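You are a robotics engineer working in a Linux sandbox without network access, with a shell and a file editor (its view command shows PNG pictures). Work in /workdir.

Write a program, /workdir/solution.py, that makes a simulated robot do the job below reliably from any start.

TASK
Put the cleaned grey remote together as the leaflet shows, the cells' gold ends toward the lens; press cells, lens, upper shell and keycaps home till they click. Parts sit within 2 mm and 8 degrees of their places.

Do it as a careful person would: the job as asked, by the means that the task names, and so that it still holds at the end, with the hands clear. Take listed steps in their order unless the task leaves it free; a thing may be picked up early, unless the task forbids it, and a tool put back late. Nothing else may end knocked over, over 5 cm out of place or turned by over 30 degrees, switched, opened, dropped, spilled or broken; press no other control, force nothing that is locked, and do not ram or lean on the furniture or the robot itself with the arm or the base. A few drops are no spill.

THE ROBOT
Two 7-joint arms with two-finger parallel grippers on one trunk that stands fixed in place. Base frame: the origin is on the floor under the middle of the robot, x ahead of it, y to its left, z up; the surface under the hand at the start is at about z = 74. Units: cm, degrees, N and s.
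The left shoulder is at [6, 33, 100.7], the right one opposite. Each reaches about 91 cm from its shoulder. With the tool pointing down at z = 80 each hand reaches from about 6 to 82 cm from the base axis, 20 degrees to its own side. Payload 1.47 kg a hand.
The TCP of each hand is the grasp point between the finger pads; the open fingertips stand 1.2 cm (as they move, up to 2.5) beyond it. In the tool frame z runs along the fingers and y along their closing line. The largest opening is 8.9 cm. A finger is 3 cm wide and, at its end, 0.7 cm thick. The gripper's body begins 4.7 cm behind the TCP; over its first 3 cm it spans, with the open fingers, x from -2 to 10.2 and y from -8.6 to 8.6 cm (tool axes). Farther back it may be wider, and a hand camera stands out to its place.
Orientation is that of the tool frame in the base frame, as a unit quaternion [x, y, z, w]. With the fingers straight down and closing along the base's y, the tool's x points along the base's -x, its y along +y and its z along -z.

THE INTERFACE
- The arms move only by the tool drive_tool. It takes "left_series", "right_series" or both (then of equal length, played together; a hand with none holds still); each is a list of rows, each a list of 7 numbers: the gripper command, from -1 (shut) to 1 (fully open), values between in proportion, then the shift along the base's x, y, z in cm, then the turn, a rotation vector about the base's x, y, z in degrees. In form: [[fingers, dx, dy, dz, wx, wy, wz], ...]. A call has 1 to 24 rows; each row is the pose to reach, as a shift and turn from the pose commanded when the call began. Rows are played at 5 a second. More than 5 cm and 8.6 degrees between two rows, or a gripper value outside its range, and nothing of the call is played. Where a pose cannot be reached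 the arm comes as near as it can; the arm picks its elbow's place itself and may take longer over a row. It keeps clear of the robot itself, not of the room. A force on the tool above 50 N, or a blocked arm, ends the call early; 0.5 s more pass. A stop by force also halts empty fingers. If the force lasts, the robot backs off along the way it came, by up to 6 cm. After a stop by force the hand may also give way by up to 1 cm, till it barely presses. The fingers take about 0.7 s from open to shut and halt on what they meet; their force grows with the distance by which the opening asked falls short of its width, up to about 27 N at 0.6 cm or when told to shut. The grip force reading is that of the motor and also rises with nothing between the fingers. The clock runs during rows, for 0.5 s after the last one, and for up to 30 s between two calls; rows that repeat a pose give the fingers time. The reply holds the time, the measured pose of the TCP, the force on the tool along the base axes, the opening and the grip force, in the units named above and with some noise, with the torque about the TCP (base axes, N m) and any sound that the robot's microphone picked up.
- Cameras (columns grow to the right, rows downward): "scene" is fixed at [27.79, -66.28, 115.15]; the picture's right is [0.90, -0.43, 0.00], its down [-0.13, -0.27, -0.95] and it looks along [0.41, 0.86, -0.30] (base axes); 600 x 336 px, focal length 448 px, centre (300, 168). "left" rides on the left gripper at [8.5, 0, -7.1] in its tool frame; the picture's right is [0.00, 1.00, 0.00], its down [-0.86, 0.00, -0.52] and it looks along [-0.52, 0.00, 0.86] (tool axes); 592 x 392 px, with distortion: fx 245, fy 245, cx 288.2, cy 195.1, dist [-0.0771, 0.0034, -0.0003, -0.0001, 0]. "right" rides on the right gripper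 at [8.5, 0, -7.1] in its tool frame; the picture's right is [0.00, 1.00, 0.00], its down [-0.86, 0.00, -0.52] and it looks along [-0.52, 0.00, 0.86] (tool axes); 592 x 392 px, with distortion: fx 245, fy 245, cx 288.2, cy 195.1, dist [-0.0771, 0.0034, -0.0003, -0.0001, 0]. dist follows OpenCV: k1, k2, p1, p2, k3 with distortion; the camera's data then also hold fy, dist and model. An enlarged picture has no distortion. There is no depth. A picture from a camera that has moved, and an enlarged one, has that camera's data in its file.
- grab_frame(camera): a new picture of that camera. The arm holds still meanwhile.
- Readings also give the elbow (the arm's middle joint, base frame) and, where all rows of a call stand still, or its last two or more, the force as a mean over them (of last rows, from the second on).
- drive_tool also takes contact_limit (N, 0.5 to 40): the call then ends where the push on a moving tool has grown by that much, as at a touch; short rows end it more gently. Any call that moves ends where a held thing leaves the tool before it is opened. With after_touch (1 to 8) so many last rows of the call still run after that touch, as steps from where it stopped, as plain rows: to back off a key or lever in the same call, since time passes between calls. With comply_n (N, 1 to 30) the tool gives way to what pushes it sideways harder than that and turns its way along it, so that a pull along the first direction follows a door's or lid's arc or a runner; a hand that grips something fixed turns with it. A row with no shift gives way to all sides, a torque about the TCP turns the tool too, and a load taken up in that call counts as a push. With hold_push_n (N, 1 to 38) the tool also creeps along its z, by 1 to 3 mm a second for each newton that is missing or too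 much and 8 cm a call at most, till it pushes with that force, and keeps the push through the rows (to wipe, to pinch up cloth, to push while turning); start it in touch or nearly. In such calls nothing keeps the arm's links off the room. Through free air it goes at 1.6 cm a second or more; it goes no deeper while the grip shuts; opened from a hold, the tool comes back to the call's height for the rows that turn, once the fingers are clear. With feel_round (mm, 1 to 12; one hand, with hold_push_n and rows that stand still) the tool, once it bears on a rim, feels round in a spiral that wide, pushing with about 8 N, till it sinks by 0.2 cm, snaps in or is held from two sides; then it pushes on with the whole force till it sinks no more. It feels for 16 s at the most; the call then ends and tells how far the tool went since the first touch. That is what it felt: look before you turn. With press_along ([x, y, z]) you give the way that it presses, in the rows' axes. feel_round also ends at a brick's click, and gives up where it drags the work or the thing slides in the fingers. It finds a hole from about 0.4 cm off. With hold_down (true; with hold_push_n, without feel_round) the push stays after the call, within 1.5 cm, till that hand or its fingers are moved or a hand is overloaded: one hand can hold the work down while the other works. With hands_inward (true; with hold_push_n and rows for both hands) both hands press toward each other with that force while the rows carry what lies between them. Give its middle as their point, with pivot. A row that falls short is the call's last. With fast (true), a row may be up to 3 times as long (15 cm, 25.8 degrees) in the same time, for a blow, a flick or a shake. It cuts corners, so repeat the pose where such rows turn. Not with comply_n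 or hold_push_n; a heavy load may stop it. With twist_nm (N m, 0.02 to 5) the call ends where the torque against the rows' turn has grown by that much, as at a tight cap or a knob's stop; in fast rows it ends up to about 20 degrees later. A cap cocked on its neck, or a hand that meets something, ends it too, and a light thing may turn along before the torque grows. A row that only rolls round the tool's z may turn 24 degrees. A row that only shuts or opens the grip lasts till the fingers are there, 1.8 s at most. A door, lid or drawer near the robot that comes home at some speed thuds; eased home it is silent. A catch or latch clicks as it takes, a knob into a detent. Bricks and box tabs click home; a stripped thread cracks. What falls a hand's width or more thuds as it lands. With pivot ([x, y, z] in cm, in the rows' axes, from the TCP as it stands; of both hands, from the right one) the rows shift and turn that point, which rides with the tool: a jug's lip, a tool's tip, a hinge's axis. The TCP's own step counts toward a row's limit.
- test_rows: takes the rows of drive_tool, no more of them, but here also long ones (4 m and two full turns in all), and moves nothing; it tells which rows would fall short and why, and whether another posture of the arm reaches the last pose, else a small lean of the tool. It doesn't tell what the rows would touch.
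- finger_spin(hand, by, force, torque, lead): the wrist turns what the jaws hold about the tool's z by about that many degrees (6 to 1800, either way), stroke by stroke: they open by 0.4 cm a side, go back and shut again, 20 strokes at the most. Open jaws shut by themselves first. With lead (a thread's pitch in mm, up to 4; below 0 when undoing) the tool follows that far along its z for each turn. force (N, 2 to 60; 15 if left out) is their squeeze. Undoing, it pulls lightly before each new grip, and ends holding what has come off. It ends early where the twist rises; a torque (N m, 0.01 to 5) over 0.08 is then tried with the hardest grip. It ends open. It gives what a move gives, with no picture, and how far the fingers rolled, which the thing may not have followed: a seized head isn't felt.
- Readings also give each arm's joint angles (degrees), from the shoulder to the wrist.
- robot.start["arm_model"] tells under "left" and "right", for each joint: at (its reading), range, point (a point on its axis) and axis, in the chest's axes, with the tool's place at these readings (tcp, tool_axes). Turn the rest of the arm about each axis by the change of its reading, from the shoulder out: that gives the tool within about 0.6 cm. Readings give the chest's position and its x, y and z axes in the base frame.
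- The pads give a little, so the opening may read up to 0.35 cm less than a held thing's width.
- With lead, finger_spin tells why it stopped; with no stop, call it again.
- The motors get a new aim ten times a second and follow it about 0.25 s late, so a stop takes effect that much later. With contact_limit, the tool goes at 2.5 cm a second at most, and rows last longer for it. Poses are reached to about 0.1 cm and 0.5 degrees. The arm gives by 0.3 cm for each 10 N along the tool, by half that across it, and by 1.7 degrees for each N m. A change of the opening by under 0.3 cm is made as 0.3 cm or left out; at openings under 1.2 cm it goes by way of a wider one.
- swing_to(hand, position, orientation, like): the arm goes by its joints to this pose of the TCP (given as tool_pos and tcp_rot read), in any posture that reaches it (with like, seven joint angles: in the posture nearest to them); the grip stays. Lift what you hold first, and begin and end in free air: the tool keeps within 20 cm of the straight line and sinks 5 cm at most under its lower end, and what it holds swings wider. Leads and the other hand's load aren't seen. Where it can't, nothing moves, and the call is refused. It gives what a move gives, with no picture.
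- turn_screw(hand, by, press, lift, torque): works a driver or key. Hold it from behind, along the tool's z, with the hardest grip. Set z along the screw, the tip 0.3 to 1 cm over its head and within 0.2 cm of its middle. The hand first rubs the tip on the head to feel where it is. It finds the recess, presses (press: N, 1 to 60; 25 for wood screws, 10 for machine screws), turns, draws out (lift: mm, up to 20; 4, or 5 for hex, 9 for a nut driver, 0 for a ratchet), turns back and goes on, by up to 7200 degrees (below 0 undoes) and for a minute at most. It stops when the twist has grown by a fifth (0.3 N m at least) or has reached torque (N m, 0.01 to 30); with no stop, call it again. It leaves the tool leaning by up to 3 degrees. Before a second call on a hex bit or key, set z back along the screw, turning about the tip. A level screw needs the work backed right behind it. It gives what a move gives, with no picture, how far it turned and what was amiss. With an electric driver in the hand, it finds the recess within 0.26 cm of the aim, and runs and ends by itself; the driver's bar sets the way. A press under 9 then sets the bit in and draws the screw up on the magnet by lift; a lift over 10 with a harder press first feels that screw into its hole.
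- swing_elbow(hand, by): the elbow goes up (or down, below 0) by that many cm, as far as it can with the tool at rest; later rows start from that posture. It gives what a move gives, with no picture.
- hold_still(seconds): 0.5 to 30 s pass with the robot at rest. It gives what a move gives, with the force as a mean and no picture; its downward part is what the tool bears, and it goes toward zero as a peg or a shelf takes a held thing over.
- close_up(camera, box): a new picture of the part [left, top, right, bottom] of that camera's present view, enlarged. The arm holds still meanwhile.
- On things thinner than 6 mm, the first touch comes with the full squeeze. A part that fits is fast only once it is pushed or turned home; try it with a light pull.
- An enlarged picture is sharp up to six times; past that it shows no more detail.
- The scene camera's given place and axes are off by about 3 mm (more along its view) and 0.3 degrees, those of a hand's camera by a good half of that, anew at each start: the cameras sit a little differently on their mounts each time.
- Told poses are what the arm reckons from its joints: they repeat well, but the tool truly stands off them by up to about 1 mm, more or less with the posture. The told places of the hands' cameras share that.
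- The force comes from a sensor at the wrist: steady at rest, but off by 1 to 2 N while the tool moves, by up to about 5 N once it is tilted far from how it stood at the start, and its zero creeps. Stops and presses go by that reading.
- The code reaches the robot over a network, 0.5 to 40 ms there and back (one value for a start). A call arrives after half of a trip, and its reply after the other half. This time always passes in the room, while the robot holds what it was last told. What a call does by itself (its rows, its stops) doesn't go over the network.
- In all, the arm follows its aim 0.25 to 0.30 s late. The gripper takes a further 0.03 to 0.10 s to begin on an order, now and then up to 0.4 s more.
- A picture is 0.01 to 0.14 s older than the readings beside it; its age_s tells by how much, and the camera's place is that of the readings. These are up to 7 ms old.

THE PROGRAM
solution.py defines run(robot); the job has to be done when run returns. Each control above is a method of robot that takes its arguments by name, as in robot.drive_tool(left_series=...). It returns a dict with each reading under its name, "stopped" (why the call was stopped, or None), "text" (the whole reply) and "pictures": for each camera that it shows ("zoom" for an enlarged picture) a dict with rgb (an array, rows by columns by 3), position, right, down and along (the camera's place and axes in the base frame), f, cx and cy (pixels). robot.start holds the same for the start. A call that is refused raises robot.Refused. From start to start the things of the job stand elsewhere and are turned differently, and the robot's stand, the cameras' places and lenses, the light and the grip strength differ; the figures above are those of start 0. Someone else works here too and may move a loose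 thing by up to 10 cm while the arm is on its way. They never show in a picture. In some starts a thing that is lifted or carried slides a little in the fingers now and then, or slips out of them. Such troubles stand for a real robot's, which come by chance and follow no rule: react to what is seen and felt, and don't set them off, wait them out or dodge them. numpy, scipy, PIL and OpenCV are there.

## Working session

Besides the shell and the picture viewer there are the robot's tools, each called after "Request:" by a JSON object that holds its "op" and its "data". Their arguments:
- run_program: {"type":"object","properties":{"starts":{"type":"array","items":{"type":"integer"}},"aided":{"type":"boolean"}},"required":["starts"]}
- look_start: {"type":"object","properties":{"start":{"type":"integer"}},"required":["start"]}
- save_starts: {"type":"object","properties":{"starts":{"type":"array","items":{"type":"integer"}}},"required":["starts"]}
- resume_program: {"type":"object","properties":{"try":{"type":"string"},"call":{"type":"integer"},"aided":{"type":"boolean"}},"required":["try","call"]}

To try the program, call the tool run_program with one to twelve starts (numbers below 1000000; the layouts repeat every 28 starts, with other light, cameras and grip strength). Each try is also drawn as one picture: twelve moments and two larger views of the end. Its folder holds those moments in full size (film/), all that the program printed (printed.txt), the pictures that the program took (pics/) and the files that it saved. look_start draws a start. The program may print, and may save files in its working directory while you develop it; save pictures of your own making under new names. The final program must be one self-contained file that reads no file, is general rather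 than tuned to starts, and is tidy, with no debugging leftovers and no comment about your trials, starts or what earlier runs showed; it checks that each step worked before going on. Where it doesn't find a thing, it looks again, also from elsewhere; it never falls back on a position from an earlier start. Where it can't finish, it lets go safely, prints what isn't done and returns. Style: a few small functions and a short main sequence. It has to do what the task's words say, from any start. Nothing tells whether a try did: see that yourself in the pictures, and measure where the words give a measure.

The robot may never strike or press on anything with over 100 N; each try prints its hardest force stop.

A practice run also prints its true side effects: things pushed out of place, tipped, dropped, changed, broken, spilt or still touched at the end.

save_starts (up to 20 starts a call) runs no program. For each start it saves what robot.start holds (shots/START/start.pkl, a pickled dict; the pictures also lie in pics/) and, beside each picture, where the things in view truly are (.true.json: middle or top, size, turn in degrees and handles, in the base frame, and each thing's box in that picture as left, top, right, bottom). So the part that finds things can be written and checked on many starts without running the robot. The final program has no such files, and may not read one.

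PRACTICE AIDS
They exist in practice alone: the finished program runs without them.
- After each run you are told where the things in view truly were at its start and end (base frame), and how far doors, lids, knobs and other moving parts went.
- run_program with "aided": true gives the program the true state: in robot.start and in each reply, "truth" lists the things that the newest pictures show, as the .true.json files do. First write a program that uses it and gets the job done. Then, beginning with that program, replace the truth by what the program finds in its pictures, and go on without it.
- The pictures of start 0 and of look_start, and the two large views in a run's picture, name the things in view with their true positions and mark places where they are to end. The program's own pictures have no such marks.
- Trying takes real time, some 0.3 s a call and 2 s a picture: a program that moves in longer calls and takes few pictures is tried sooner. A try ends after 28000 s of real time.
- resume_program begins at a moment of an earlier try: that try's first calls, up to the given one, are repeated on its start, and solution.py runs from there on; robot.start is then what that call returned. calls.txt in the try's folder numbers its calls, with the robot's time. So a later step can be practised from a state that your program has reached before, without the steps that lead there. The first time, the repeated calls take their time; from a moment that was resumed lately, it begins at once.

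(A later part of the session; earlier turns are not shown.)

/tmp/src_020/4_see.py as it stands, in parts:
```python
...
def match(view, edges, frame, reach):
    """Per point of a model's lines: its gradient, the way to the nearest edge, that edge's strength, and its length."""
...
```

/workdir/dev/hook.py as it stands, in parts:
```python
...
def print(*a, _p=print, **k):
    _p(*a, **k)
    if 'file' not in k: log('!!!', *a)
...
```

Request:
{"op": "run_program", "data": {"starts": [115,122,123,125,127,129,130,133,134,135], "aided": true}}

```text
start 115: the program ran to its end; ended at 954 s after 742 calls; force stops 0; side effects: none; picture: runs/021_start115/film.png
truly, at the start (base frame, cm): green circuit board middle [57.0, 33.0, 75.7], turned -90.0 degrees; cream key mat middle [57.0, 41.0, 75.7], turned -90.0 degrees; black and gold cell middle [65.0, -10.1, 75.4], turned -83.0 degrees; black and gold cell middle [63.4, -12.4, 75.4], turned -118.0 degrees; dark red lens middle [64.4, -17.9, 74.4], turned 170.0 degrees; upper remote shell middle [57.0, 24.8, 75.6], turned -90.0 degrees; round red keycap middle [49.0, 2.5, 75.5], turned -90.0 degrees; round black keycap middle [54.0, -1.5, 75.5], turned -90.0 degrees; long blue keycap middle [67.7, 7.6, 75.5], turned 65.0 degrees; long green keycap middle [70.8, -15.1, 74.7], turned 61.0 degrees; square orange keycap middle [49.0, -6.0, 75.5], turned -90.0 degrees; square yellow keycap middle [54.0, 7.0, 75.5], turned -90.0 degrees; round white keycap middle [49.0, 7.0, 75.5], turned -90.0 degrees; round white keycap middle [58.2, 3.0, 75.5], turned -90.0 degrees; round white keycap middle [54.5, -6.0, 75.5], turned -90.0 degrees; round white keycap middle [63.2, -2.5, 75.5], turned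 79.0 degrees
truly, at the end (base frame, cm): green circuit board middle [56.9, 15.1, 76.5], turned -90.0 degrees; cream key mat middle [56.9, 15.1, 76.7], turned -90.0 degrees; black and gold cell middle [54.0, 13.9, 75.7], turned -104.0 degrees; black and gold cell middle [54.0, 16.1, 75.7], turned -90.0 degrees; dark red lens middle [65.4, 15.0, 75.6], turned -89.0 degrees; upper remote shell middle [57.0, 15.0, 76.9], turned -90.0 degrees; round red keycap middle [63.9, 16.4, 77.9], turned -66.0 degrees; round black keycap middle [63.9, 13.6, 77.9], turned -72.0 degrees; long blue keycap middle [60.2, 16.4, 77.9], turned 90.0 degrees; long green keycap middle [60.2, 13.6, 77.9], turned 90.0 degrees; square orange keycap middle [56.1, 16.4, 77.9], turned -90.0 degrees; square yellow keycap middle [56.1, 13.6, 77.9], turned -90.0 degrees; round white keycap middle [50.5, 13.6, 77.9], turned -93.0 degrees; round white keycap middle [50.5, 16.4, 77.9], turned -72.0 degrees; round white keycap middle [53.3, 13.6, 77.9], turned -71.0 degrees; round white keycap middle [53.3, 16.4, 77.9], turned 91.0 degrees
cell: the fingers met something on their way down
cell: the fingers met something on their way down
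cell: the fingers met something on their way down
cell: the fingers met something on their way down
cell: the fingers met something on their way down
seated 16 calls 742 robot s 954 real s 1288

start 122: the program ran to its end; ended at 975 s after 742 calls; force stops 0; side effects: none; picture: runs/021_start122/film.png
truly, at the start (base frame, cm): green circuit board middle [67.0, 28.0, 75.7], turned -90.0 degrees; cream key mat middle [67.0, 36.0, 75.7], turned -90.0 degrees; black and gold cell middle [76.5, -20.6, 75.4], turned 5.0 degrees; black and gold cell middle [54.2, -20.9, 74.5], turned -173.0 degrees; dark red lens middle [77.4, -7.2, 75.3], turned -58.0 degrees; upper remote shell middle [67.0, 19.8, 75.6], turned -90.0 degrees; round red keycap middle [59.0, -2.5, 75.5], turned -90.0 degrees; round black keycap middle [64.0, -6.5, 75.5], turned -90.0 degrees; long blue keycap middle [77.4, 1.3, 75.5], turned 142.0 degrees; long green keycap middle [80.6, -12.7, 74.7], turned -174.0 degrees; square orange keycap middle [59.0, -11.0, 75.5], turned -90.0 degrees; square yellow keycap middle [64.0, 2.0, 75.5], turned -90.0 degrees; round white keycap middle [59.0, 2.0, 75.5], turned -90.0 degrees; round white keycap middle [68.2, -2.0, 75.5], turned -90.0 degrees; round white keycap middle [64.5, -11.0, 75.5], turned -90.0 degrees; round white keycap middle [60.8, -18.2, 75.5], turned 43.0 degrees
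truly, at the end (base frame, cm): green circuit board middle [66.9, 10.0, 76.5], turned -90.0 degrees; cream key mat middle [66.9, 10.0, 76.7], turned -90.0 degrees; black and gold cell middle [64.0, 8.9, 75.7], turned -90.0 degrees; black and gold cell middle [64.0, 11.1, 75.7], turned -90.0 degrees; upper remote shell middle [67.0, 10.0, 76.9], turned -90.0 degrees; round red keycap middle [73.9, 11.4, 77.9], turned -76.0 degrees; round black keycap middle [73.9, 8.6, 77.9], turned -74.0 degrees; long blue keycap middle [70.2, 11.4, 77.9], turned 90.0 degrees; long green keycap middle [70.2, 8.6, 77.9], turned 89.0 degrees; square orange keycap middle [66.1, 11.4, 77.9], turned -90.0 degrees; square yellow keycap middle [66.1, 8.6, 77.9], turned -90.0 degrees; round white keycap middle [63.3, 8.6, 77.9], turned -80.0 degrees; round white keycap middle [60.5, 11.4, 77.9], turned -69.0 degrees; round white keycap middle [60.5, 8.6, 77.9], turned -87.0 degrees; round white keycap middle [63.3, 11.4, 77.9], turned 44.0 degrees; lower remote shell middle [67.0, 10.0, 75.9], turned -90.0 degrees
seated 16 calls 742 robot s 975 real s 1368

start 123: the program ran to its end; ended at 798 s after 619 calls; force stops 0; side effects: none; picture: runs/021_start123/film.png
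truly, at the start (base frame, cm): green circuit board middle [57.0, 23.0, 75.7], turned -90.0 degrees; cream key mat middle [57.0, 31.0, 75.7], turned -90.0 degrees; black and gold cell middle [46.3, -24.0, 75.4], turned 87.0 degrees; black and gold cell middle [58.9, -28.9, 74.5], turned -62.0 degrees; dark red lens middle [70.1, -20.1, 75.0], turned -139.0 degrees; upper remote shell middle [57.0, 14.8, 75.6], turned -90.0 degrees; round red keycap middle [49.0, -7.5, 75.5], turned -90.0 degrees; round black keycap middle [54.0, -11.5, 75.5], turned -90.0 degrees; long blue keycap middle [67.9, -10.9, 75.5], turned 68.0 degrees; long green keycap middle [66.9, -26.6, 75.3], turned -23.0 degrees; square orange keycap middle [49.0, -16.0, 75.5], turned -90.0 degrees; square yellow keycap middle [54.0, -3.0, 75.5], turned -90.0 degrees; round white keycap middle [49.0, -3.0, 75.5], turned -90.0 degrees; round white keycap middle [58.2, -7.0, 75.5], turned -90.0 degrees; round white keycap middle [54.5, -16.0, 75.5], turned -90.0 degrees; round white keycap middle [65.1, -6.3, 75.5], turned -156.0 degrees
truly, at the end (base frame, cm): green circuit board middle [56.9, 5.1, 76.5], turned -90.0 degrees; cream key mat middle [57.0, 5.1, 76.7], turned -90.0 degrees; black and gold cell middle [54.0, 3.9, 75.7], turned -90.0 degrees; black and gold cell middle [54.0, 6.1, 75.7], turned 132.0 degrees; dark red lens middle [65.4, 5.0, 75.6], turned -88.0 degrees; upper remote shell middle [57.0, 5.0, 76.9], turned -90.0 degrees; round red keycap middle [63.9, 6.4, 77.9], turned -84.0 degrees; round black keycap middle [63.9, 3.6, 77.9], turned -74.0 degrees; long blue keycap middle [60.2, 6.4, 77.9], turned 90.0 degrees; long green keycap middle [60.2, 3.6, 77.9], turned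 -90.0 degrees; square orange keycap middle [56.1, 6.4, 77.9], turned -89.0 degrees; square yellow keycap middle [56.1, 3.6, 77.9], turned -90.0 degrees; round white keycap middle [50.5, 3.6, 77.9], turned -93.0 degrees; round white keycap middle [53.3, 6.4, 77.9], turned -97.0 degrees; round white keycap middle [53.3, 3.6, 77.9], turned -102.0 degrees; round white keycap middle [50.5, 6.4, 77.9], turned -145.0 degrees
seated 16 calls 619 robot s 798 real s 1139

start 125: the program ran to its end; ended at 1034 s after 782 calls; force stops 0; side effects: none; picture: runs/021_start125/film.png
truly, at the start (base frame, cm): green circuit board middle [67.0, 13.0, 75.7], turned -90.0 degrees; cream key mat middle [67.0, 21.0, 75.7], turned -90.0 degrees; black and gold cell middle [75.7, -23.9, 75.4], turned -128.0 degrees; black and gold cell middle [78.9, -28.4, 75.4], turned -90.0 degrees; dark red lens middle [63.5, -36.5, 75.0], turned 98.0 degrees; upper remote shell middle [67.0, 4.8, 75.6], turned -90.0 degrees; round red keycap middle [59.0, -17.5, 75.5], turned -90.0 degrees; round black keycap middle [64.0, -21.5, 75.5], turned -90.0 degrees; long blue keycap middle [77.6, -16.4, 75.5], turned -95.0 degrees; long green keycap middle [74.9, -34.5, 75.5], turned -5.0 degrees; square orange keycap middle [59.0, -26.0, 75.5], turned -90.0 degrees; square yellow keycap middle [64.0, -13.0, 75.5], turned -90.0 degrees; round white keycap middle [59.0, -13.0, 75.5], turned -90.0 degrees; round white keycap middle [68.2, -17.0, 75.5], turned -90.0 degrees; round white keycap middle [64.5, -26.0, 75.5], turned -90.0 degrees; round white keycap middle [53.8, -33.1, 74.8], turned 87.0 degrees
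truly, at the end (base frame, cm): green circuit board middle [67.0, -5.0, 76.5], turned -90.0 degrees; cream key mat middle [67.0, -5.0, 76.7], turned -90.0 degrees; dark red lens middle [75.4, -5.0, 75.6], turned 90.0 degrees; upper remote shell middle [67.0, -5.0, 76.9], turned -90.0 degrees; round red keycap middle [73.9, -3.6, 77.9], turned -78.0 degrees; round black keycap middle [73.9, -6.4, 77.9], turned -84.0 degrees; long blue keycap middle [70.2, -3.6, 77.9], turned -90.0 degrees; long green keycap middle [70.2, -6.4, 77.9], turned 90.0 degrees; square orange keycap middle [66.1, -3.6, 77.9], turned -90.0 degrees; square yellow keycap middle [66.1, -6.4, 77.9], turned -91.0 degrees; round white keycap middle [63.3, -6.4, 77.9], turned -98.0 degrees; round white keycap middle [60.5, -6.4, 77.9], turned -72.0 degrees; round white keycap middle [63.3, -3.6, 77.9], turned -87.0 degrees; round white keycap middle [60.5, -3.6, 77.9], turned 133.0 degrees; lower remote shell middle [67.0, -5.0, 75.9], turned -90.0 degrees; repair plate middle [67.0, -5.0, 74.8], turned -90.0 degrees
lens: it slipped out of the fingers
lens: no clear way for the right arm
green keycap: it slipped out of the fingers
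seated 16 calls 782 robot s 1034 real s 1446

start 127: the program ran to its end; ended at 867 s after 674 calls; force stops 0; side effects: none; picture: runs/021_start127/film.png
truly, at the start (base frame, cm): green circuit board middle [57.0, 28.0, 75.7], turned -90.0 degrees; cream key mat middle [57.0, 36.0, 75.7], turned -90.0 degrees; black and gold cell middle [52.4, -20.7, 75.4], turned -54.0 degrees; black and gold cell middle [60.6, -17.9, 75.4], turned 46.0 degrees; dark red lens middle [46.5, -22.3, 74.4], turned 159.0 degrees; upper remote shell middle [57.0, 19.8, 75.6], turned -90.0 degrees; round red keycap middle [49.0, -2.5, 75.5], turned -90.0 degrees; round black keycap middle [54.0, -6.5, 75.5], turned -90.0 degrees; long blue keycap middle [67.6, -16.3, 75.5], turned -176.0 degrees; long green keycap middle [68.1, -2.3, 75.5], turned 26.0 degrees; square orange keycap middle [49.0, -11.0, 75.5], turned -90.0 degrees; square yellow keycap middle [54.0, 2.0, 75.5], turned -90.0 degrees; round white keycap middle [49.0, 2.0, 75.5], turned -90.0 degrees; round white keycap middle [58.2, -2.0, 75.5], turned -90.0 degrees; round white keycap middle [54.5, -11.0, 75.5], turned -90.0 degrees; round white keycap middle [71.2, -20.4, 74.6], turned 13.0 degrees
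truly, at the end (base frame, cm): green circuit board middle [57.0, 10.0, 76.5], turned -90.0 degrees; cream key mat middle [57.0, 10.0, 76.7], turned -90.0 degrees; black and gold cell middle [54.0, 8.9, 75.7], turned -90.0 degrees; black and gold cell middle [54.0, 11.1, 75.7], turned -90.0 degrees; dark red lens middle [65.4, 10.0, 75.6], turned -90.0 degrees; upper remote shell middle [57.0, 10.0, 76.9], turned -90.0 degrees; round red keycap middle [63.9, 11.4, 77.9], turned -72.0 degrees; round black keycap middle [63.9, 8.6, 77.9], turned -85.0 degrees; long blue keycap middle [60.2, 11.4, 77.9], turned -90.0 degrees; long green keycap middle [60.2, 8.6, 77.9], turned 90.0 degrees; square orange keycap middle [56.1, 11.4, 77.9], turned -90.0 degrees; square yellow keycap middle [56.1, 8.6, 77.9], turned -90.0 degrees; round white keycap middle [53.3, 8.6, 77.9], turned -112.0 degrees; round white keycap middle [53.3, 11.4, 77.9], turned -99.0 degrees; round white keycap middle [50.5, 11.4, 77.9], turned -90.0 degrees; round white keycap middle [50.5, 8.6, 77.9], turned 164.0 degrees
seated 16 calls 674 robot s 867 real s 1233

start 129: the program ran to its end; ended at 358 s after 303 calls; force stops 0; side effects: none; picture: runs/021_start129/film.png
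truly, at the start (base frame, cm): green circuit board middle [62.0, 28.0, 75.7], turned -90.0 degrees; cream key mat middle [62.0, 36.0, 75.7], turned -90.0 degrees; black and gold cell middle [72.9, -3.4, 75.4], turned 75.0 degrees; black and gold cell middle [54.7, -19.4, 75.4], turned -94.0 degrees; dark red lens middle [49.5, -18.5, 75.0], turned -176.0 degrees; upper remote shell middle [62.0, 19.8, 75.6], turned -90.0 degrees; round red keycap middle [54.0, -2.5, 75.5], turned -90.0 degrees; round black keycap middle [59.0, -6.5, 75.5], turned -90.0 degrees; long blue keycap middle [67.6, -10.5, 75.7], turned 130.0 degrees; long green keycap middle [64.9, -19.0, 75.5], turned -106.0 degrees; square orange keycap middle [54.0, -11.0, 75.5], turned -90.0 degrees; square yellow keycap middle [59.0, 2.0, 75.5], turned -90.0 degrees; round white keycap middle [54.0, 2.0, 75.5], turned -90.0 degrees; round white keycap middle [63.2, -2.0, 75.5], turned -90.0 degrees; round white keycap middle [59.5, -11.0, 75.5], turned -90.0 degrees; round white keycap middle [60.3, -17.2, 75.5], turned 127.0 degrees
truly, at the end (base frame, cm): green circuit board middle [61.9, 14.2, 75.8], turned -90.0 degrees; cream key mat middle [62.0, 36.0, 75.7], turned -90.0 degrees; black and gold cell middle [59.0, 8.9, 75.7], turned -90.0 degrees; black and gold cell middle [59.0, 11.1, 75.7], turned -90.0 degrees; dark red lens middle [70.4, 10.0, 75.6], turned -90.0 degrees; upper remote shell middle [62.0, 19.8, 75.6], turned -90.0 degrees; round red keycap middle [54.0, -2.5, 75.5], turned -90.0 degrees; round black keycap middle [59.0, -6.5, 75.5], turned -90.0 degrees; long blue keycap middle [67.6, -10.5, 75.7], turned 130.0 degrees; long green keycap middle [64.9, -19.0, 75.5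], turned -106.0 degrees; square orange keycap middle [54.0, -11.0, 75.5], turned -90.0 degrees; square yellow keycap middle [59.0, 2.0, 75.5], turned -90.0 degrees; round white keycap middle [54.0, 2.0, 75.5], turned -90.0 degrees; round white keycap middle [63.2, -2.0, 75.5], turned -90.0 degrees; round white keycap middle [59.5, -11.0, 75.5], turned -90.0 degrees; round white keycap middle [60.3, -17.2, 75.5], turned 127.0 degrees
circuit board: it slipped out of the fingers
circuit board: the fingers missed it
a part is nowhere to be seen; not done: circuit board, key mat, upper shell, black keycap, red keycap, green keycap, blue keycap, yellow keycap, orange keycap, white keycap, white keycap, white keycap, white keycap
seated 3 calls 303 robot s 358 real s 445

start 130: the program ran to its end; ended at 528 s after 433 calls; force stops 0; side effects: none; picture: runs/021_start130/film.png
truly, at the start (base frame, cm): green circuit board middle [57.0, 23.0, 75.7], turned -90.0 degrees; cream key mat middle [57.0, 31.0, 75.7], turned -90.0 degrees; black and gold cell middle [67.3, -14.0, 75.4], turned 4.0 degrees; black and gold cell middle [59.4, -29.4, 74.5], turned 118.0 degrees; dark red lens middle [69.9, -21.1, 74.4], turned 112.0 degrees; upper remote shell middle [57.0, 14.8, 75.6], turned -90.0 degrees; round red keycap middle [49.0, -7.5, 75.5], turned -90.0 degrees; round black keycap middle [54.0, -11.5, 75.5], turned -90.0 degrees; long blue keycap middle [57.8, -21.9, 75.5], turned -161.0 degrees; long green keycap middle [45.9, -27.3, 74.6], turned 100.0 degrees; square orange keycap middle [49.0, -16.0, 75.5], turned -90.0 degrees; square yellow keycap middle [54.0, -3.0, 75.5], turned -90.0 degrees; round white keycap middle [49.0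, -3.0, 75.5], turned -90.0 degrees; round white keycap middle [58.2, -7.0, 75.5], turned -90.0 degrees; round white keycap middle [54.5, -16.0, 75.5], turned -90.0 degrees; round white keycap middle [63.6, -20.2, 75.5], turned 24.0 degrees
truly, at the end (base frame, cm): green circuit board middle [57.0, 5.1, 76.5], turned -90.0 degrees; cream key mat middle [57.0, 5.1, 76.7], turned -90.0 degrees; black and gold cell middle [54.0, 6.1, 75.7], turned -90.0 degrees; dark red lens middle [65.4, 5.0, 75.6], turned 91.0 degrees; upper remote shell middle [57.0, 5.0, 76.9], turned -90.0 degrees; round red keycap middle [49.0, -7.5, 75.5], turned -90.0 degrees; round black keycap middle [58.1, 15.1, 75.5], turned -71.0 degrees; long blue keycap middle [57.8, -21.9, 75.5], turned -161.0 degrees; long green keycap middle [45.9, -27.3, 74.6], turned 100.0 degrees; square orange keycap middle [49.0, -16.0, 75.5], turned -90.0 degrees; square yellow keycap middle [54.0, -3.0, 75.5], turned -90.0 degrees; round white keycap middle [49.0, -3.0, 75.5], turned -90.0 degrees; round white keycap middle [58.2, -7.0, 75.5], turned -90.0 degrees; round white keycap middle [54.5, -16.0, 75.5], turned -90.0 degrees; round white keycap middle [63.6, -20.2, 75.5], turned 24.0 degrees; lower remote shell middle [57.0, 5.0, 75.9], turned -90.0 degrees
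black keycap: its seat is not to be made out
black keycap: it no longer lies where it was
black keycap: it no longer lies where it was
black keycap: it no longer lies where it was
black keycap: it no longer lies where it was
black keycap: it no longer lies where it was
black keycap: it no longer lies where it was
black keycap: it no longer lies where it was
black keycap: it no longer lies where it was
black keycap: it no longer lies where it was
black keycap: it no longer lies where it was
black keycap: it no longer lies where it was
black keycap: it no longer lies where it was
black keycap: it no longer lies where it was
black keycap: it no longer lies where it was
black keycap: it no longer lies where it was
the black keycap cannot be fitted; not done: black keycap, red keycap, green keycap, blue keycap, yellow keycap, orange keycap, white keycap, white keycap, white keycap, white keycap
seated 6 calls 433 robot s 528 real s 714

start 133: the program ran to its end; ended at 1153 s after 892 calls; force stops 0; side effects: none; picture: runs/021_start133/film.png
truly, at the start (base frame, cm): green circuit board middle [62.0, 33.0, 75.7], turned -90.0 degrees; cream key mat middle [62.0, 41.0, 75.7], turned -90.0 degrees; black and gold cell middle [75.0, -16.1, 75.1], turned -106.0 degrees; black and gold cell middle [60.7, -12.2, 75.4], turned 130.0 degrees; dark red lens middle [64.2, -16.5, 75.0], turned -89.0 degrees; upper remote shell middle [62.0, 24.8, 75.6], turned -90.0 degrees; round red keycap middle [54.0, 2.5, 75.5], turned -90.0 degrees; round black keycap middle [59.0, -1.5, 75.5], turned -90.0 degrees; long blue keycap middle [73.3, 4.8, 75.5], turned -32.0 degrees; long green keycap middle [49.3, -14.4, 75.3], turned -85.0 degrees; square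 orange keycap middle [54.0, -6.0, 75.5], turned -90.0 degrees; square yellow keycap middle [59.0, 7.0, 75.5], turned -90.0 degrees; round white keycap middle [54.0, 7.0, 75.5], turned -90.0 degrees; round white keycap middle [63.2, 3.0, 75.5], turned -90.0 degrees; round white keycap middle [59.5, -6.0, 75.5], turned -90.0 degrees; round white keycap middle [53.5, -12.9, 75.5], turned -58.0 degrees
truly, at the end (base frame, cm): green circuit board middle [62.0, 15.0, 76.5], turned -90.0 degrees; cream key mat middle [62.0, 15.0, 76.7], turned -90.0 degrees; black and gold cell middle [59.0, 16.1, 75.7], turned -90.0 degrees; upper remote shell middle [62.0, 15.0, 76.9], turned -90.0 degrees; round red keycap middle [68.9, 16.4, 77.9], turned -70.0 degrees; round black keycap middle [68.9, 13.6, 77.9], turned -80.0 degrees; long blue keycap middle [65.2, 16.4, 77.9], turned -90.0 degrees; long green keycap middle [65.2, 13.6, 77.9], turned -89.0 degrees; square orange keycap middle [61.1, 16.4, 77.9], turned -90.0 degrees; square yellow keycap middle [61.1, 13.6, 77.9], turned -90.0 degrees; round white keycap middle [55.5, 16.4, 77.9], turned -77.0 degrees; round white keycap middle [58.3, 16.4, 77.9], turned -73.0 degrees; round white keycap middle [58.3, 13.6, 77.9], turned -64.0 degrees; round white keycap middle [55.5, 13.6, 77.9], turned -32.0 degrees; lower remote shell middle [62.0, 15.0, 75.9], turned -90.0 degrees
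cell: it does not click home
cell: the fingers met something on their way down
cell: the fingers met something on their way down
cell: the fingers met something on their way down
cell: the fingers met something on their way down
cell: the fingers missed it
blue keycap: it slipped out of the fingers
seated 16 calls 892 robot s 1153 real s 1510

start 134: the program ran to its end; ended at 849 s after 671 calls; force stops 0; side effects: none; picture: runs/021_start134/film.png
truly, at the start (base frame, cm): green circuit board middle [62.0, 13.0, 75.7], turned -90.0 degrees; cream key mat middle [62.0, 21.0, 75.7], turned -90.0 degrees; black and gold cell middle [71.2, -25.6, 75.6], turned -84.0 degrees; black and gold cell middle [70.9, -22.7, 75.4], turned 103.0 degrees; dark red lens middle [71.1, -35.7, 75.3], turned 115.0 degrees; upper remote shell middle [62.0, 4.8, 75.6], turned -90.0 degrees; round red keycap middle [54.0, -17.5, 75.5], turned -90.0 degrees; round black keycap middle [59.0, -21.5, 75.5], turned -90.0 degrees; long blue keycap middle [68.0, -13.0, 75.5], turned -90.0 degrees; long green keycap middle [68.0, -18.6, 75.5], turned 38.0 degrees; square orange keycap middle [54.0, -26.0, 75.5], turned -90.0 degrees; square yellow keycap middle [59.0, -13.0, 75.5], turned -90.0 degrees; round white keycap middle [54.0, -13.0, 75.5], turned -90.0 degrees; round white keycap middle [63.2, -17.0, 75.5], turned -90.0 degrees; round white keycap middle [59.5, -26.0, 75.5], turned -90.0 degrees; round white keycap middle [58.4, -35.0, 75.5], turned 92.0 degrees
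truly, at the end (base frame, cm): green circuit board middle [61.9, -5.0, 76.5], turned -90.0 degrees; cream key mat middle [61.9, -5.0, 76.7], turned -90.0 degrees; black and gold cell middle [59.0, -6.1, 75.7], turned -90.0 degrees; black and gold cell middle [59.0, -3.9, 75.7], turned -90.0 degrees; dark red lens middle [70.4, -5.0, 75.6], turned 91.0 degrees; upper remote shell middle [62.0, -5.0, 76.9], turned -90.0 degrees; round red keycap middle [68.9, -3.6, 77.9], turned -78.0 degrees; round black keycap middle [68.9, -6.4, 77.9], turned -70.0 degrees; long blue keycap middle [65.2, -3.6, 77.9], turned -90.0 degrees; long green keycap middle [65.2, -6.4, 77.9], turned 89.0 degrees; square orange keycap middle [61.1, -3.6, 77.9], turned -90.0 degrees; square yellow keycap middle [61.1, -6.4, 77.9], turned -90.0 degrees; round white keycap middle [55.5, -6.4, 77.9], turned -77.0 degrees; round white keycap middle [58.3, -3.6, 77.9], turned -93.0 degrees; round white keycap middle [58.3, -6.4, 77.9], turned -88.0 degrees; round white keycap middle [55.5, -3.6, 77.9], turned 116.0 degrees
black keycap: it no longer lies where it was
black keycap: it no longer lies where it was
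black keycap: it no longer lies where it was
black keycap: it no longer lies where it was
black keycap: it no longer lies where it was
black keycap: it no longer lies where it was
black keycap: it no longer lies where it was
black keycap: it no longer lies where it was
black keycap: it no longer lies where it was
black keycap: it no longer lies where it was
seated 16 calls 671 robot s 849 real s 1257

start 135: the program ran to its end; ended at 841 s after 654 calls; force stops 0; side effects: none; picture: runs/021_start135/film.png
truly, at the start (base frame, cm): green circuit board middle [67.0, 18.0, 75.7], turned -90.0 degrees; cream key mat middle [67.0, 26.0, 75.7], turned -90.0 degrees; black and gold cell middle [60.7, -29.3, 75.4], turned 67.0 degrees; black and gold cell middle [72.9, -31.6, 75.2], turned -172.0 degrees; dark red lens middle [69.5, -32.1, 74.4], turned 17.0 degrees; upper remote shell middle [67.0, 9.8, 75.6], turned -90.0 degrees; round red keycap middle [59.0, -12.5, 75.5], turned -90.0 degrees; round black keycap middle [64.0, -16.5, 75.5], turned -90.0 degrees; long blue keycap middle [77.0, -19.7, 75.5], turned -118.0 degrees; long green keycap middle [75.8, -25.1, 75.5], turned 177.0 degrees; square orange keycap middle [59.0, -21.0, 75.5], turned -90.0 degrees; square yellow keycap middle [64.0, -8.0, 75.5], turned -90.0 degrees; round white keycap middle [59.0, -8.0, 75.5], turned -90.0 degrees; round white keycap middle [68.2, -12.0, 75.5], turned -90.0 degrees; round white keycap middle [64.5, -21.0, 75.5], turned -90.0 degrees; round white keycap middle [81.0, -27.4, 74.6], turned -112.0 degrees
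truly, at the end (base frame, cm): green circuit board middle [67.0, -0.1, 76.5], turned -90.0 degrees; cream key mat middle [66.9, -0.1, 76.7], turned -90.0 degrees; black and gold cell middle [64.0, 1.1, 75.7], turned -90.0 degrees; black and gold cell middle [64.0, -1.1, 75.7], turned -90.0 degrees; dark red lens middle [75.4, 0.0, 75.6], turned 90.0 degrees; upper remote shell middle [67.0, 0.0, 76.9], turned -90.0 degrees; round red keycap middle [73.9, 1.4, 77.9], turned -82.0 degrees; round black keycap middle [73.9, -1.4, 77.9], turned -82.0 degrees; long blue keycap middle [70.2, 1.4, 77.9], turned -90.0 degrees; long green keycap middle [70.2, -1.4, 77.9], turned 90.0 degrees; square orange keycap middle [66.1, 1.4, 77.9], turned -90.0 degrees; square yellow keycap middle [66.1, -1.4, 77.9], turned -90.0 degrees; round white keycap middle [63.3, 1.4, 77.9], turned -105.0 degrees; round white keycap middle [60.5, 1.4, 77.9], turned -80.0 degrees; round white keycap middle [63.3, -1.4, 77.9], turned -91.0 degrees; round white keycap middle [60.5, -1.4, 77.9], turned -108.0 degrees
red keycap: it no longer lies where it was
seated 16 calls 654 robot s 841 real s 1169
```

```bash
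cd /workdir && python3 lg.py 021 | cut -c1-160 | awk '{k=$0; sub(/^\[[0-9]+\]/,"",k); if(k!=p) print; p=k}' | head -130
```

```text
== 021_start115
[56] !!! cell: the fingers met something on their way down
[174] PLAN lens right cost 24.5 w 2.0 direct False [-1. -0. 2.27] tilts 0 62
[197] PLAN lens right cost 14.3 w 2.0 direct False [-1. 0. 2.5] tilts 7 62
[401] absent green [51.08 31.28 75.62]
[412] PLAN green keycap right cost 14.0 w 3.6 direct False [-1. -0. 1.98] tilts 0 62
[552] yellow keycap shorts 0.26 0.23 0.03
[738] white keycap shorts 0.67 0.69 0.07
[742] !!! seated 16 calls 742 robot s 954 real s 1288
== 021_start122
[44] PLAN cell right cost 11.4 w 4.35 direct False [0.6 0. 2.13] tilts 0 15
[209] circuit board shorts 0.53 0.16
[319] black keycap shorts 0.3 0.04
[356] PLAN green keycap right cost 25.4 w 1.31 direct False [-1.2 -0. 2.19] tilts 38 38
[380] PLAN green keycap right cost 13.5 w 3.6 direct False [-1. -0. 1.98] tilts 0 62
[531] yellow keycap shorts 0.28 0.2 -0.01
[666] white keycap shorts 0.26 0.23 0.04
[742] !!! seated 16 calls 742 robot s 975 real s 1368
== 021_start123
[113] PLAN lens right cost 13.2 w 0.8 direct False [-0.6 0. 2.25] tilts 8 59
[296] black keycap shorts 0.24 0.09
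[619] !!! seated 16 calls 619 robot s 798 real s 1139
== 021_start125
[110] PLAN lens right cost 12.2 w 0.8 direct False [0. 0. 2.63] tilts 4 15
[140] STOP swing_to stopped (right hand): the held thing left the tool; the commanded pose is now the measured one
[140] !!! lens: it slipped out of the fingers
[147] PLAN lens right cost 27.7 w 0.895 direct False [-1. -0. 2.78] tilts 53 53
[160] !!! lens: no clear way for the right arm
[175] PLAN lens right cost 15.3 w 2.0 direct False [-1. 0. 2.5] tilts 7 62
[232] big [15. 4.4 0.2] [66.93 13.22 75.61] q 0.90 ev 329 315 truth green circuit board [67.0, 13.0, 75.7] err [-0.09 0.22 -0. ] tilt 0 0
[381] black keycap shorts 0.28 0.09
[420] absent green [60.05 13.26 75.62]
[435] STOP swing_to stopped (right hand): the held thing left the tool; the commanded pose is now the measured one
[435] !!! green keycap: it slipped out of the fingers
[579] absent white [68.29 -16.75 75.62]
[648] PLAN white keycap right cost 16.0 w 1.6 direct False [-0.6 0. 2.42] tilts 45 15
[744] survey
[782] !!! seated 16 calls 782 robot s 1034 real s 1446
== 021_start127
[112] PLAN lens right cost 16.7 w 2.0 direct False [-1. 0. 2.5] tilts 8 62
[589] PLAN white keycap right cost 23.7 w 1.6 direct False [-0.6 0. 2.35] tilts 7 62
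[611] PLAN white keycap right cost 13.3 w 1.6 direct False [-1. 0. 2.05] tilts 0 62
[674] !!! seated 16 calls 674 robot s 867 real s 1233
== 021_start129
[118] PLAN lens right cost 11.9 w 0.8 direct False [0. 0. 2.7] tilts 2 15
[195] STOP drive_tool stopped in row 3 (left hand): the held thing left the tool; the commanded pose is now the measured one
[195] !!! circuit board: it slipped out of the fingers
[214] !!! circuit board: the fingers missed it
[249] survey
[299] !!! a part is nowhere to be seen; not done: circuit board, key mat, upper shell, black keycap, red keycap, green keycap, blue keycap, yellow keycap, orang
[303] !!! seated 3 calls 303 robot s 358 real s 445
== 021_start130
[115] PLAN lens right cost 16.2 w 2.0 direct False [-1.2 0. 2.5] tilts 7 62
[280] !!! black keycap: its seat is not to be made out
[294] !!! black keycap: it no longer lies where it was
[377] survey
[387] !!! black keycap: it no longer lies where it was
[429] !!! the black keycap cannot be fitted; not done: black keycap, red keycap, green keycap, blue keycap, yellow keycap, orange keycap, white keycap, white ke
[433] !!! seated 6 calls 433 robot s 528 real s 714
== 021_start133
[101] !!! cell: it does not click home
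[111]  n 4 tilt 91 q 0.73 ev 509 71 truth black and gold cell [59.0, 13.9, 76.7] err [-0.09 -0.02 -0.04] tilt 4 91
[120] !!! cell: the fingers met something on their way down
[154] survey
[169] !!! cell: the fingers met something on their way down
[206] survey
[219] !!! cell: the fingers met something on their way down
[269] survey
[291] !!! cell: the fingers missed it
[324] survey
[333]  n 4 tilt 90 q 0.71 ev 439 -17 truth black and gold cell [59.0, 13.9, 76.1] err [-0.01 -0.05 -0.06] tilt 5 90
[354] PLAN lens right cost 12.9 w 0.8 direct False [0. 0. 2.7] tilts 1 15
[552] black keycap shorts 0.3 0.05
[597] in hand [-0. -0.01 0.08] q 0.70 [-0.1 -0. 0.2] pitch -0.6 q 0.79
[631] STOP swing_to stopped (left hand): the held thing left the tool; the commanded pose is now the measured one
[631] !!! blue keycap: it slipped out of the fingers
[688] blue keycap shorts 0.22 0.21 0.01
[892] !!! seated 16 calls 892 robot s 1153 real s 1510
== 021_start134
[242] !!! black keycap: it no longer lies where it was
[592] white keycap shorts 0.31 0.26 0.04
[671] !!! seated 16 calls 671 robot s 849 real s 1257
== 021_start135
[109] PLAN lens right cost 15.8 w 2.0 direct False [-1. 0. 2.5] tilts 8 62
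[301] !!! red keycap: it no longer lies where it was
[304] absent red [59. -12.51 75.55]
[331] survey
[409]  n 2 tilt 0 q 0.87 ev 457 383 truth long blue [77.0, -19.7, 75.5] err [0.02 -0.22 0.05] tilt 0 0
[654] !!! seated 16 calls 654 robot s 841 real s 1169
```

```bash
cd /workdir && sed -n '/^\[26[0-9] /,/^\[30[0-9] /p' runs/021_start130/dev.log | cut -c1-170 | head -40; grep -A3 "PLAN black" runs/021_start134/dev.log | grep relook | cut -c1-100; cat ks.py; python3 ks.py 021_start130 2 1 280 294
```

```text
[262 312s]    heard snap
[262 312s] pressed True [-0.01  0.04 -0.17] [-1.7  1.7 15.8] 1.25
[263 313s] HOME upper shell
[267 316s] small black [1.6 1.6 1.3] n 2 tilt 0 q 0.82 ev 272 216
[267 316s]    truth round black keycap [54.0, -11.5, 75.5] err [-0.1  -0.04  0.05] tilt 0 0
[267 316s] PLAN black keycap left cost -0.2 w 1.6 direct True [-0.    0.    2.42] tilts 0 0
[270 322s] relook [ 0.06  0.01 -0.  ] q 0.76 cover 1.48
[275 330s] descend [-0.    0.   -0.03] [ 0.   0.2 -0.1] None
[276 331s] closed 1.6 [-0.1  0.1  0.3]
[279 333s] in hand [0.01 0.01 0.02] q 0.70 [-0.    0.01  0.04] pitch 0.0 q 0.70
[280 333s] remote [-0.01 -0.11 -0.  ] [ 0.    0.   -0.18] q 0.33 d -0.02
[280 333s] !!! black keycap: its seat is not to be made out
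[285 342s] descend [0.11 0.03 0.01] [-0.3  0.2  0.3] stopped in row 18 (left hand): the force on the tool changed by as much as was asked; the commanded pose now lies on 
[291 348s] small black [1.6 1.6 1.3] n 2 tilt 0 q 0.86 ev 201 140
[291 348s]    truth round black keycap [58.1, 15.1, 75.5] err [-0.03 -0.04  0.05] tilt 0 0
[291 348s] PLAN black keycap left cost -0.1 w 1.6 direct True [-0.   0.   2.5] tilts 0 0
[294 353s] relook [ 0.06 -0.02 -0.  ] q 0.84 cover -0.30
[294 353s] !!! black keycap: it no longer lies where it was
[299 357s] small black [1.6 1.6 1.3] n 2 tilt 0 q 0.84 ev 204 141
[299 357s]    truth round black keycap [58.1, 15.1, 75.5] err [-0.03 -0.06  0.05] tilt 0 0
[299 357s] PLAN black keycap left cost -0.2 w 1.6 direct True [-0.    0.    2.42] tilts 0 0
[301 361s] relook [ 0.02 -0.02 -0.  ] q 0.82 cover -0.36
[242 290s] relook [-0.03  0.01  0.  ] q 0.83 cover -0.45
[249 299s] relook [0.02 0.02 0.  ] q 0.84 cover -0.47
[256 307s] relook [0.01 0.06 0.  ] q 0.85 cover -0.51
[263 318s] relook [ 0.05 -0.01  0.  ] q 0.88 cover -0.53
[270 328s] relook [ 0.   -0.01  0.  ] q 0.82 cover -0.50
[277 336s] relook [-0.03  0.05  0.  ] q 0.83 cover -0.48
[284 344s] relook [0.03 0.09 0.  ] q 0.83 cover -0.50
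[291 352s] relook [ 0.03 -0.01  0.  ] q 0.87 cover -0.52
[302 370s] relook [-0.    0.01  0.  ] q 0.83 cover -0.48
[309 379s] relook [0.02 0.04 0.  ] q 0.87 cover -0.47
[316 390s] relook [ 0.01 -0.02  0.  ] q 0.83 cover 0.03
import sys,glob,cv2,numpy as np
run=glob.glob('/workdir/runs/'+sys.argv[1]+'*')[0] if '/' not in sys.argv[1] else sys.argv[1]
cols=int(sys.argv[2]); sc=float(sys.argv[3]); ims=[]
for n in sys.argv[4:]:
    im=cv2.imread(f'{run}/k{int(n):04d}.jpg')
    for k in range(im.shape[1]//592):
        t=im[:,k*592:(k+1)*592].copy(); cv2.putText(t,n,(5,25),0,0.8,(0,255,255),2); ims.append(cv2.resize(t,None,fx=sc,fy=sc,interpolation=cv2.INTER_AREA))
h,w=ims[0].shape[:2]; M=np.zeros((h*((len(ims)+cols-1)//cols),w*cols,3),np.uint8)
for k,i in enumerate(ims): M[k//cols*h:k//cols*h+h,k%cols*w:k%cols*w+w]=i
cv2.imwrite('/tmp/a.png',M)
```

View /tmp/a.png

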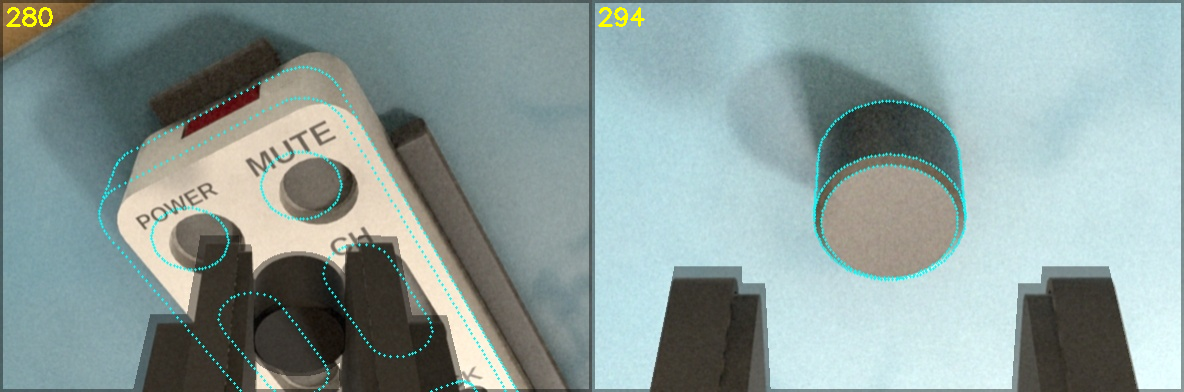

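```bash
cd /workdir && cat > st.py <<'E'
import sys,glob,re,numpy as np,collections
np.set_printoptions(precision=2,suppress=True,linewidth=200)
D=collections.defaultdict(list)
def vec(s): return [float(x) for x in s.split()]
for run in sorted(sum([glob.glob('/workdir/runs/'+a+'*') for a in sys.argv[1:]],[])):
    tag=run.split('start')[-1]; name=''
    for l in open(run+'/dev.log'):
        m=re.match(r'\[(\d+) \S+ +(.*)',l)
        if not m: continue
        n,b=m[1],m[2]; t=f'{tag}:{n}'
        if b.startswith('PLAN'): name=b.split()[1]; name='cap' if 'keycap' in b else name; first=True
        V=[vec(x) for x in re.findall(r'\[([-\d. e]+)\]',b)] if not b.startswith('spots') else []
        q=[float(x) for x in re.findall(r' q ([\d.]+)',b)]
        if b.startswith('relook'): D['relook q',name].append((q[0],t))
        if b.startswith('relook'): D['relook off',name].append((-np.hypot(*V[0][:2]),t))
        if b.startswith('in hand'): D['hand q',name].append((max(q),t))
        if b.startswith('remote'): D['remote q',name].append((q[0],t)); D['remote off',name].append((-np.hypot(*V[0][:2]),t))
        if b.startswith('big'): D['big q',b.split(']')[0]].append((q[0],t))
        if b.startswith('small'): D['small q',b.split()[1]].append((q[0],t))
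for k in sorted(D):
    v=sorted(D[k]); print(*k,len(v),'med %.2f'%v[len(v)//2][0],' '.join(f'{a:.2f}@{t}' for a,t in v[:4]))
E
python3 st.py 021
```

```text
big q big [15.   4.4  0.2 27 med 0.85 0.41@129:221 0.45@129:200 0.45@129:223 0.46@129:219
big q big [15.   4.4  0.3 24 med 0.82 0.28@133:446 0.30@133:440 0.30@133:442 0.32@133:448
big q big [17.6  5.8  1.5 9 med 0.89 0.79@134:204 0.82@125:300 0.83@115:306 0.88@135:228
big q big [17.6  5.8  2.4 10 med 0.75 0.68@127:40 0.69@130:40 0.69@133:40 0.74@135:40
hand q cap 97 med 0.80 0.67@127:274 0.70@130:279 0.71@123:277 0.71@135:422
hand q cell 20 med 0.86 0.70@135:85 0.76@133:89 0.81@122:111 0.82@130:55
hand q circuit 12 med 0.86 0.81@134:158 0.83@115:266 0.83@122:198 0.85@122:190
hand q key 9 med 0.81 0.75@130:217 0.77@133:465 0.80@122:224 0.81@134:186
hand q lens 10 med 0.88 0.84@122:154 0.86@130:153 0.87@133:389 0.88@115:233
hand q upper 9 med 0.86 0.80@115:319 0.80@134:215 0.82@125:310 0.86@123:233
relook off cap 115 med -0.05 -0.24@135:271 -0.21@127:592 -0.19@135:412 -0.18@130:387
relook off cell 31 med -0.06 -0.19@127:78 -0.14@130:82 -0.11@130:47 -0.09@134:47
relook off circuit 11 med -0.06 -0.21@130:176 -0.16@125:241 -0.12@129:207 -0.10@127:179
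relook off key 9 med -0.06 -0.12@133:458 -0.12@135:200 -0.09@125:272 -0.06@130:207
relook off lens 22 med -0.05 -0.12@135:134 -0.11@125:113 -0.10@125:134 -0.10@125:152
relook off upper 9 med -0.04 -0.09@123:226 -0.09@125:303 -0.07@127:235 -0.06@133:483
relook q cap 115 med 0.83 0.06@135:301 0.58@115:559 0.61@125:447 0.64@115:441
relook q cell 31 med 0.80 0.63@127:47 0.71@133:80 0.73@130:82 0.73@133:47
relook q circuit 11 med 0.91 0.44@129:207 0.89@115:256 0.91@122:180 0.91@125:241
relook q key 9 med 0.91 0.87@133:458 0.88@115:284 0.89@134:179 0.91@122:216
relook q lens 22 med 0.80 0.64@127:139 0.66@115:223 0.67@115:200 0.67@125:113
relook q upper 9 med 0.88 0.78@115:309 0.79@134:207 0.82@125:303 0.87@133:483
remote off cap 97 med -0.11 -0.34@122:627 -0.26@133:524 -0.26@122:496 -0.23@127:309
remote off cell 20 med -0.09 -0.18@125:87 -0.16@133:57 -0.15@133:90 -0.12@130:90
remote off circuit 12 med -0.13 -0.29@122:191 -0.23@129:186 -0.19@130:187 -0.16@127:188
remote off key 9 med -0.13 -0.17@130:218 -0.17@127:218 -0.16@135:211 -0.14@123:209
remote off lens 10 med -0.12 -0.16@127:152 -0.16@125:213 -0.15@130:154 -0.14@115:234
remote off upper 9 med -0.08 -0.17@127:243 -0.15@134:216 -0.11@133:492 -0.10@115:320
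remote q cap 97 med 0.86 0.33@130:280 0.70@123:271 0.70@135:279 0.71@115:633
remote q cell 20 med 0.75 0.68@129:91 0.68@133:90 0.70@122:112 0.72@115:148
remote q circuit 12 med 0.74 0.68@115:267 0.69@127:188 0.69@134:159 0.72@122:191
remote q key 9 med 0.77 0.71@123:209 0.71@127:218 0.72@125:283 0.75@115:292
remote q lens 10 med 0.64 0.54@127:152 0.58@122:155 0.60@115:234 0.63@123:153
remote q upper 9 med 0.85 0.76@127:243 0.81@115:320 0.81@123:234 0.84@133:492
small q black 39 med 0.85 0.22@130:348 0.23@130:350 0.25@115:48 0.26@134:296
small q blue 9 med 0.87 0.82@122:442 0.82@127:368 0.82@133:622 0.85@125:444
small q gold 52 med 0.72 0.27@115:409 0.27@115:412 0.29@133:174 0.32@133:127
small q green 14 med 0.87 0.30@125:239 0.32@125:236 0.76@125:440 0.79@115:405
small q orange 8 med 0.85 0.78@135:339 0.82@115:556 0.82@127:436 0.85@122:535
small q red 34 med 0.84 0.67@130:115 0.71@127:136 0.75@123:113 0.75@125:147
small q white 39 med 0.90 0.21@125:717 0.23@125:708 0.23@125:714 0.30@125:706
small q yellow 8 med 0.84 0.80@127:399 0.81@134:445 0.82@125:513 0.83@133:692
```

```bash
cd /workdir && sed -n '/^\[4[0-9] /,/^\[12[0-9] /p' runs/021_start115/dev.log | grep -v "^.*spots" | cut -c1-150 | grep -E "PLAN|descend|truth|relook|closed" | head -40; python3 ks.py 021_start115 3 0.66 48 52 60
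```

```text
[44 34s]    truth black and gold cell [63.4, -12.4, 75.4] err [-0.04  0.01  0.02] tilt 52 90
[50 42s] PLAN cell right cost 3.4 w 1.044 direct True [0.   0.   2.26] tilts 8 8
[53 50s] relook [-0.03  0.    0.  ] q 0.85 cover 1.24
[56 55s] descend [-0.04  0.07  0.77] [-0.2  0.1  0.1] stopped in row 10 (right hand): the force on the tool changed by as much as was asked; the comma
[61 60s]    truth black and gold cell [63.4, -12.4, 75.4] err [-0.03  0.01  0.02] tilt 52 90
[61 60s] PLAN cell right cost 3.7 w 1.044 direct True [0.   0.   2.34] tilts 7 8
[63 63s] relook [-0.02  0.03  0.  ] q 0.81 cover 1.55
[66 68s] descend [ 0.05 -0.01  0.69] [-0.3 -0.2  0.7] stopped in row 13 (right hand): the force on the tool changed by as much as was asked; the comma
[71 73s]    truth black and gold cell [63.4, -12.4, 75.4] err [-0.05  0.05  0.02] tilt 52 90
[71 73s] PLAN cell right cost 3.8 w 1.044 direct True [0.   0.   2.26] tilts 8 8
[73 76s] relook [ 0.02 -0.07 -0.  ] q 0.77 cover 1.39
[76 82s] descend [ 0.04 -0.    0.7 ] [-0.3 -0.1  0.3] stopped in row 10 (right hand): the force on the tool changed by as much as was asked; the comma
[81 86s]    truth black and gold cell [63.4, -12.4, 75.4] err [-0.04  0.    0.02] tilt 52 90
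[81 86s] PLAN cell right cost 3.7 w 1.044 direct True [0.   0.   2.34] tilts 8 8
[83 89s] relook [-0.02  0.02 -0.  ] q 0.80 cover 1.06
[86 94s] descend [0.03 0.01 0.66] [-0.2  0.   0.1] stopped in row 11 (right hand): the force on the tool changed by as much as was asked; the commande
[91 98s]    truth black and gold cell [63.4, -12.4, 75.4] err [-0.05  0.08  0.02] tilt 52 90
[91 98s] PLAN cell right cost 4.4 w 1.044 direct True [0.   0.   2.34] tilts 8 8
[93 102s] relook [-0.01 -0.08 -0.  ] q 0.78 cover 1.22
[97 108s] descend [-0.04  0.06  0.55] [0.  0.1 0.1] stopped in row 13 (right hand): the force on the tool changed by as much as was asked; the command
[102 113s]    truth black and gold cell [63.4, -12.4, 75.4] err [-0.04  0.05  0.02] tilt 52 90
[102 113s] PLAN cell right cost 4.1 w 1.044 direct True [0.   0.   2.34] tilts 8 8
[104 116s] relook [-0.01 -0.08 -0.  ] q 0.80 cover 1.18
[110 125s] descend [-0.03  0.02  0.01] [ 0.   0.2 -0.1] None
[111 126s] closed 1.04 [0.5 0.5 0.5]
[118 137s] descend [0.04 0.02 0.08] [-1.2  0.2  0.5] stopped in row 17 (right hand): the force on the tool changed by as much as was asked; the comman
[125 148s] descend [-0.01  0.02 -0.04] [-0.3 -0.1  1.1] stopped in row 19 (right hand): the force on the tool changed by as much as was asked; the com[ WARN:0@0.011] global loadsave.cpp:275 findDecoder imread_('/workdir/runs/021_start115/k0048.jpg'): can't open/read file: check file path/integrity
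Traceback (most recent call last):
  File "/workdir/ks.py", line 6, in <module>
    for k in range(im.shape[1]//592):
                   ^^^^^^^^
AttributeError: 'NoneType' object has no attribute 'shape'
```

```bash
cd /workdir && sed -n '/^\[4[0-9] /,/^\[53 /p' runs/021_start115/dev.log | grep -v "spots" | cut -c1-130 | head -14; ls runs/021_start115/k00[45]*; python3 ks.py 021_start115 3 0.66 44 53 63 104
```

```text
[40 31s] big [17.6  5.8  2.4] [56.97 15.05 74.94] q 0.79 ev 940 323
[40 31s]    at [56.98 15.04 74.9 ] tilt 0
[44 34s] small gold [1.04 1.04 4.35] n 2 tilt 90 q 0.74 ev 250 -12
[44 34s]    truth black and gold cell [63.4, -12.4, 75.4] err [-0.04  0.01  0.02] tilt 52 90
[48 38s] small black [1.6 1.6 1.3] n 2 tilt 90 q 0.25 ev -45 -48
[50 42s] small black [1.6 1.6 1.3] n 3 tilt 135 q 0.27 ev -69 -79
[50 42s] PLAN cell right cost 3.4 w 1.044 direct True [0.   0.   2.26] tilts 8 8
[53 50s] relook [-0.03  0.    0.  ] q 0.85 cover 1.24
runs/021_start115/k0040.jpg
runs/021_start115/k0044.jpg
runs/021_start115/k0050.jpg
runs/021_start115/k0053.jpg
```

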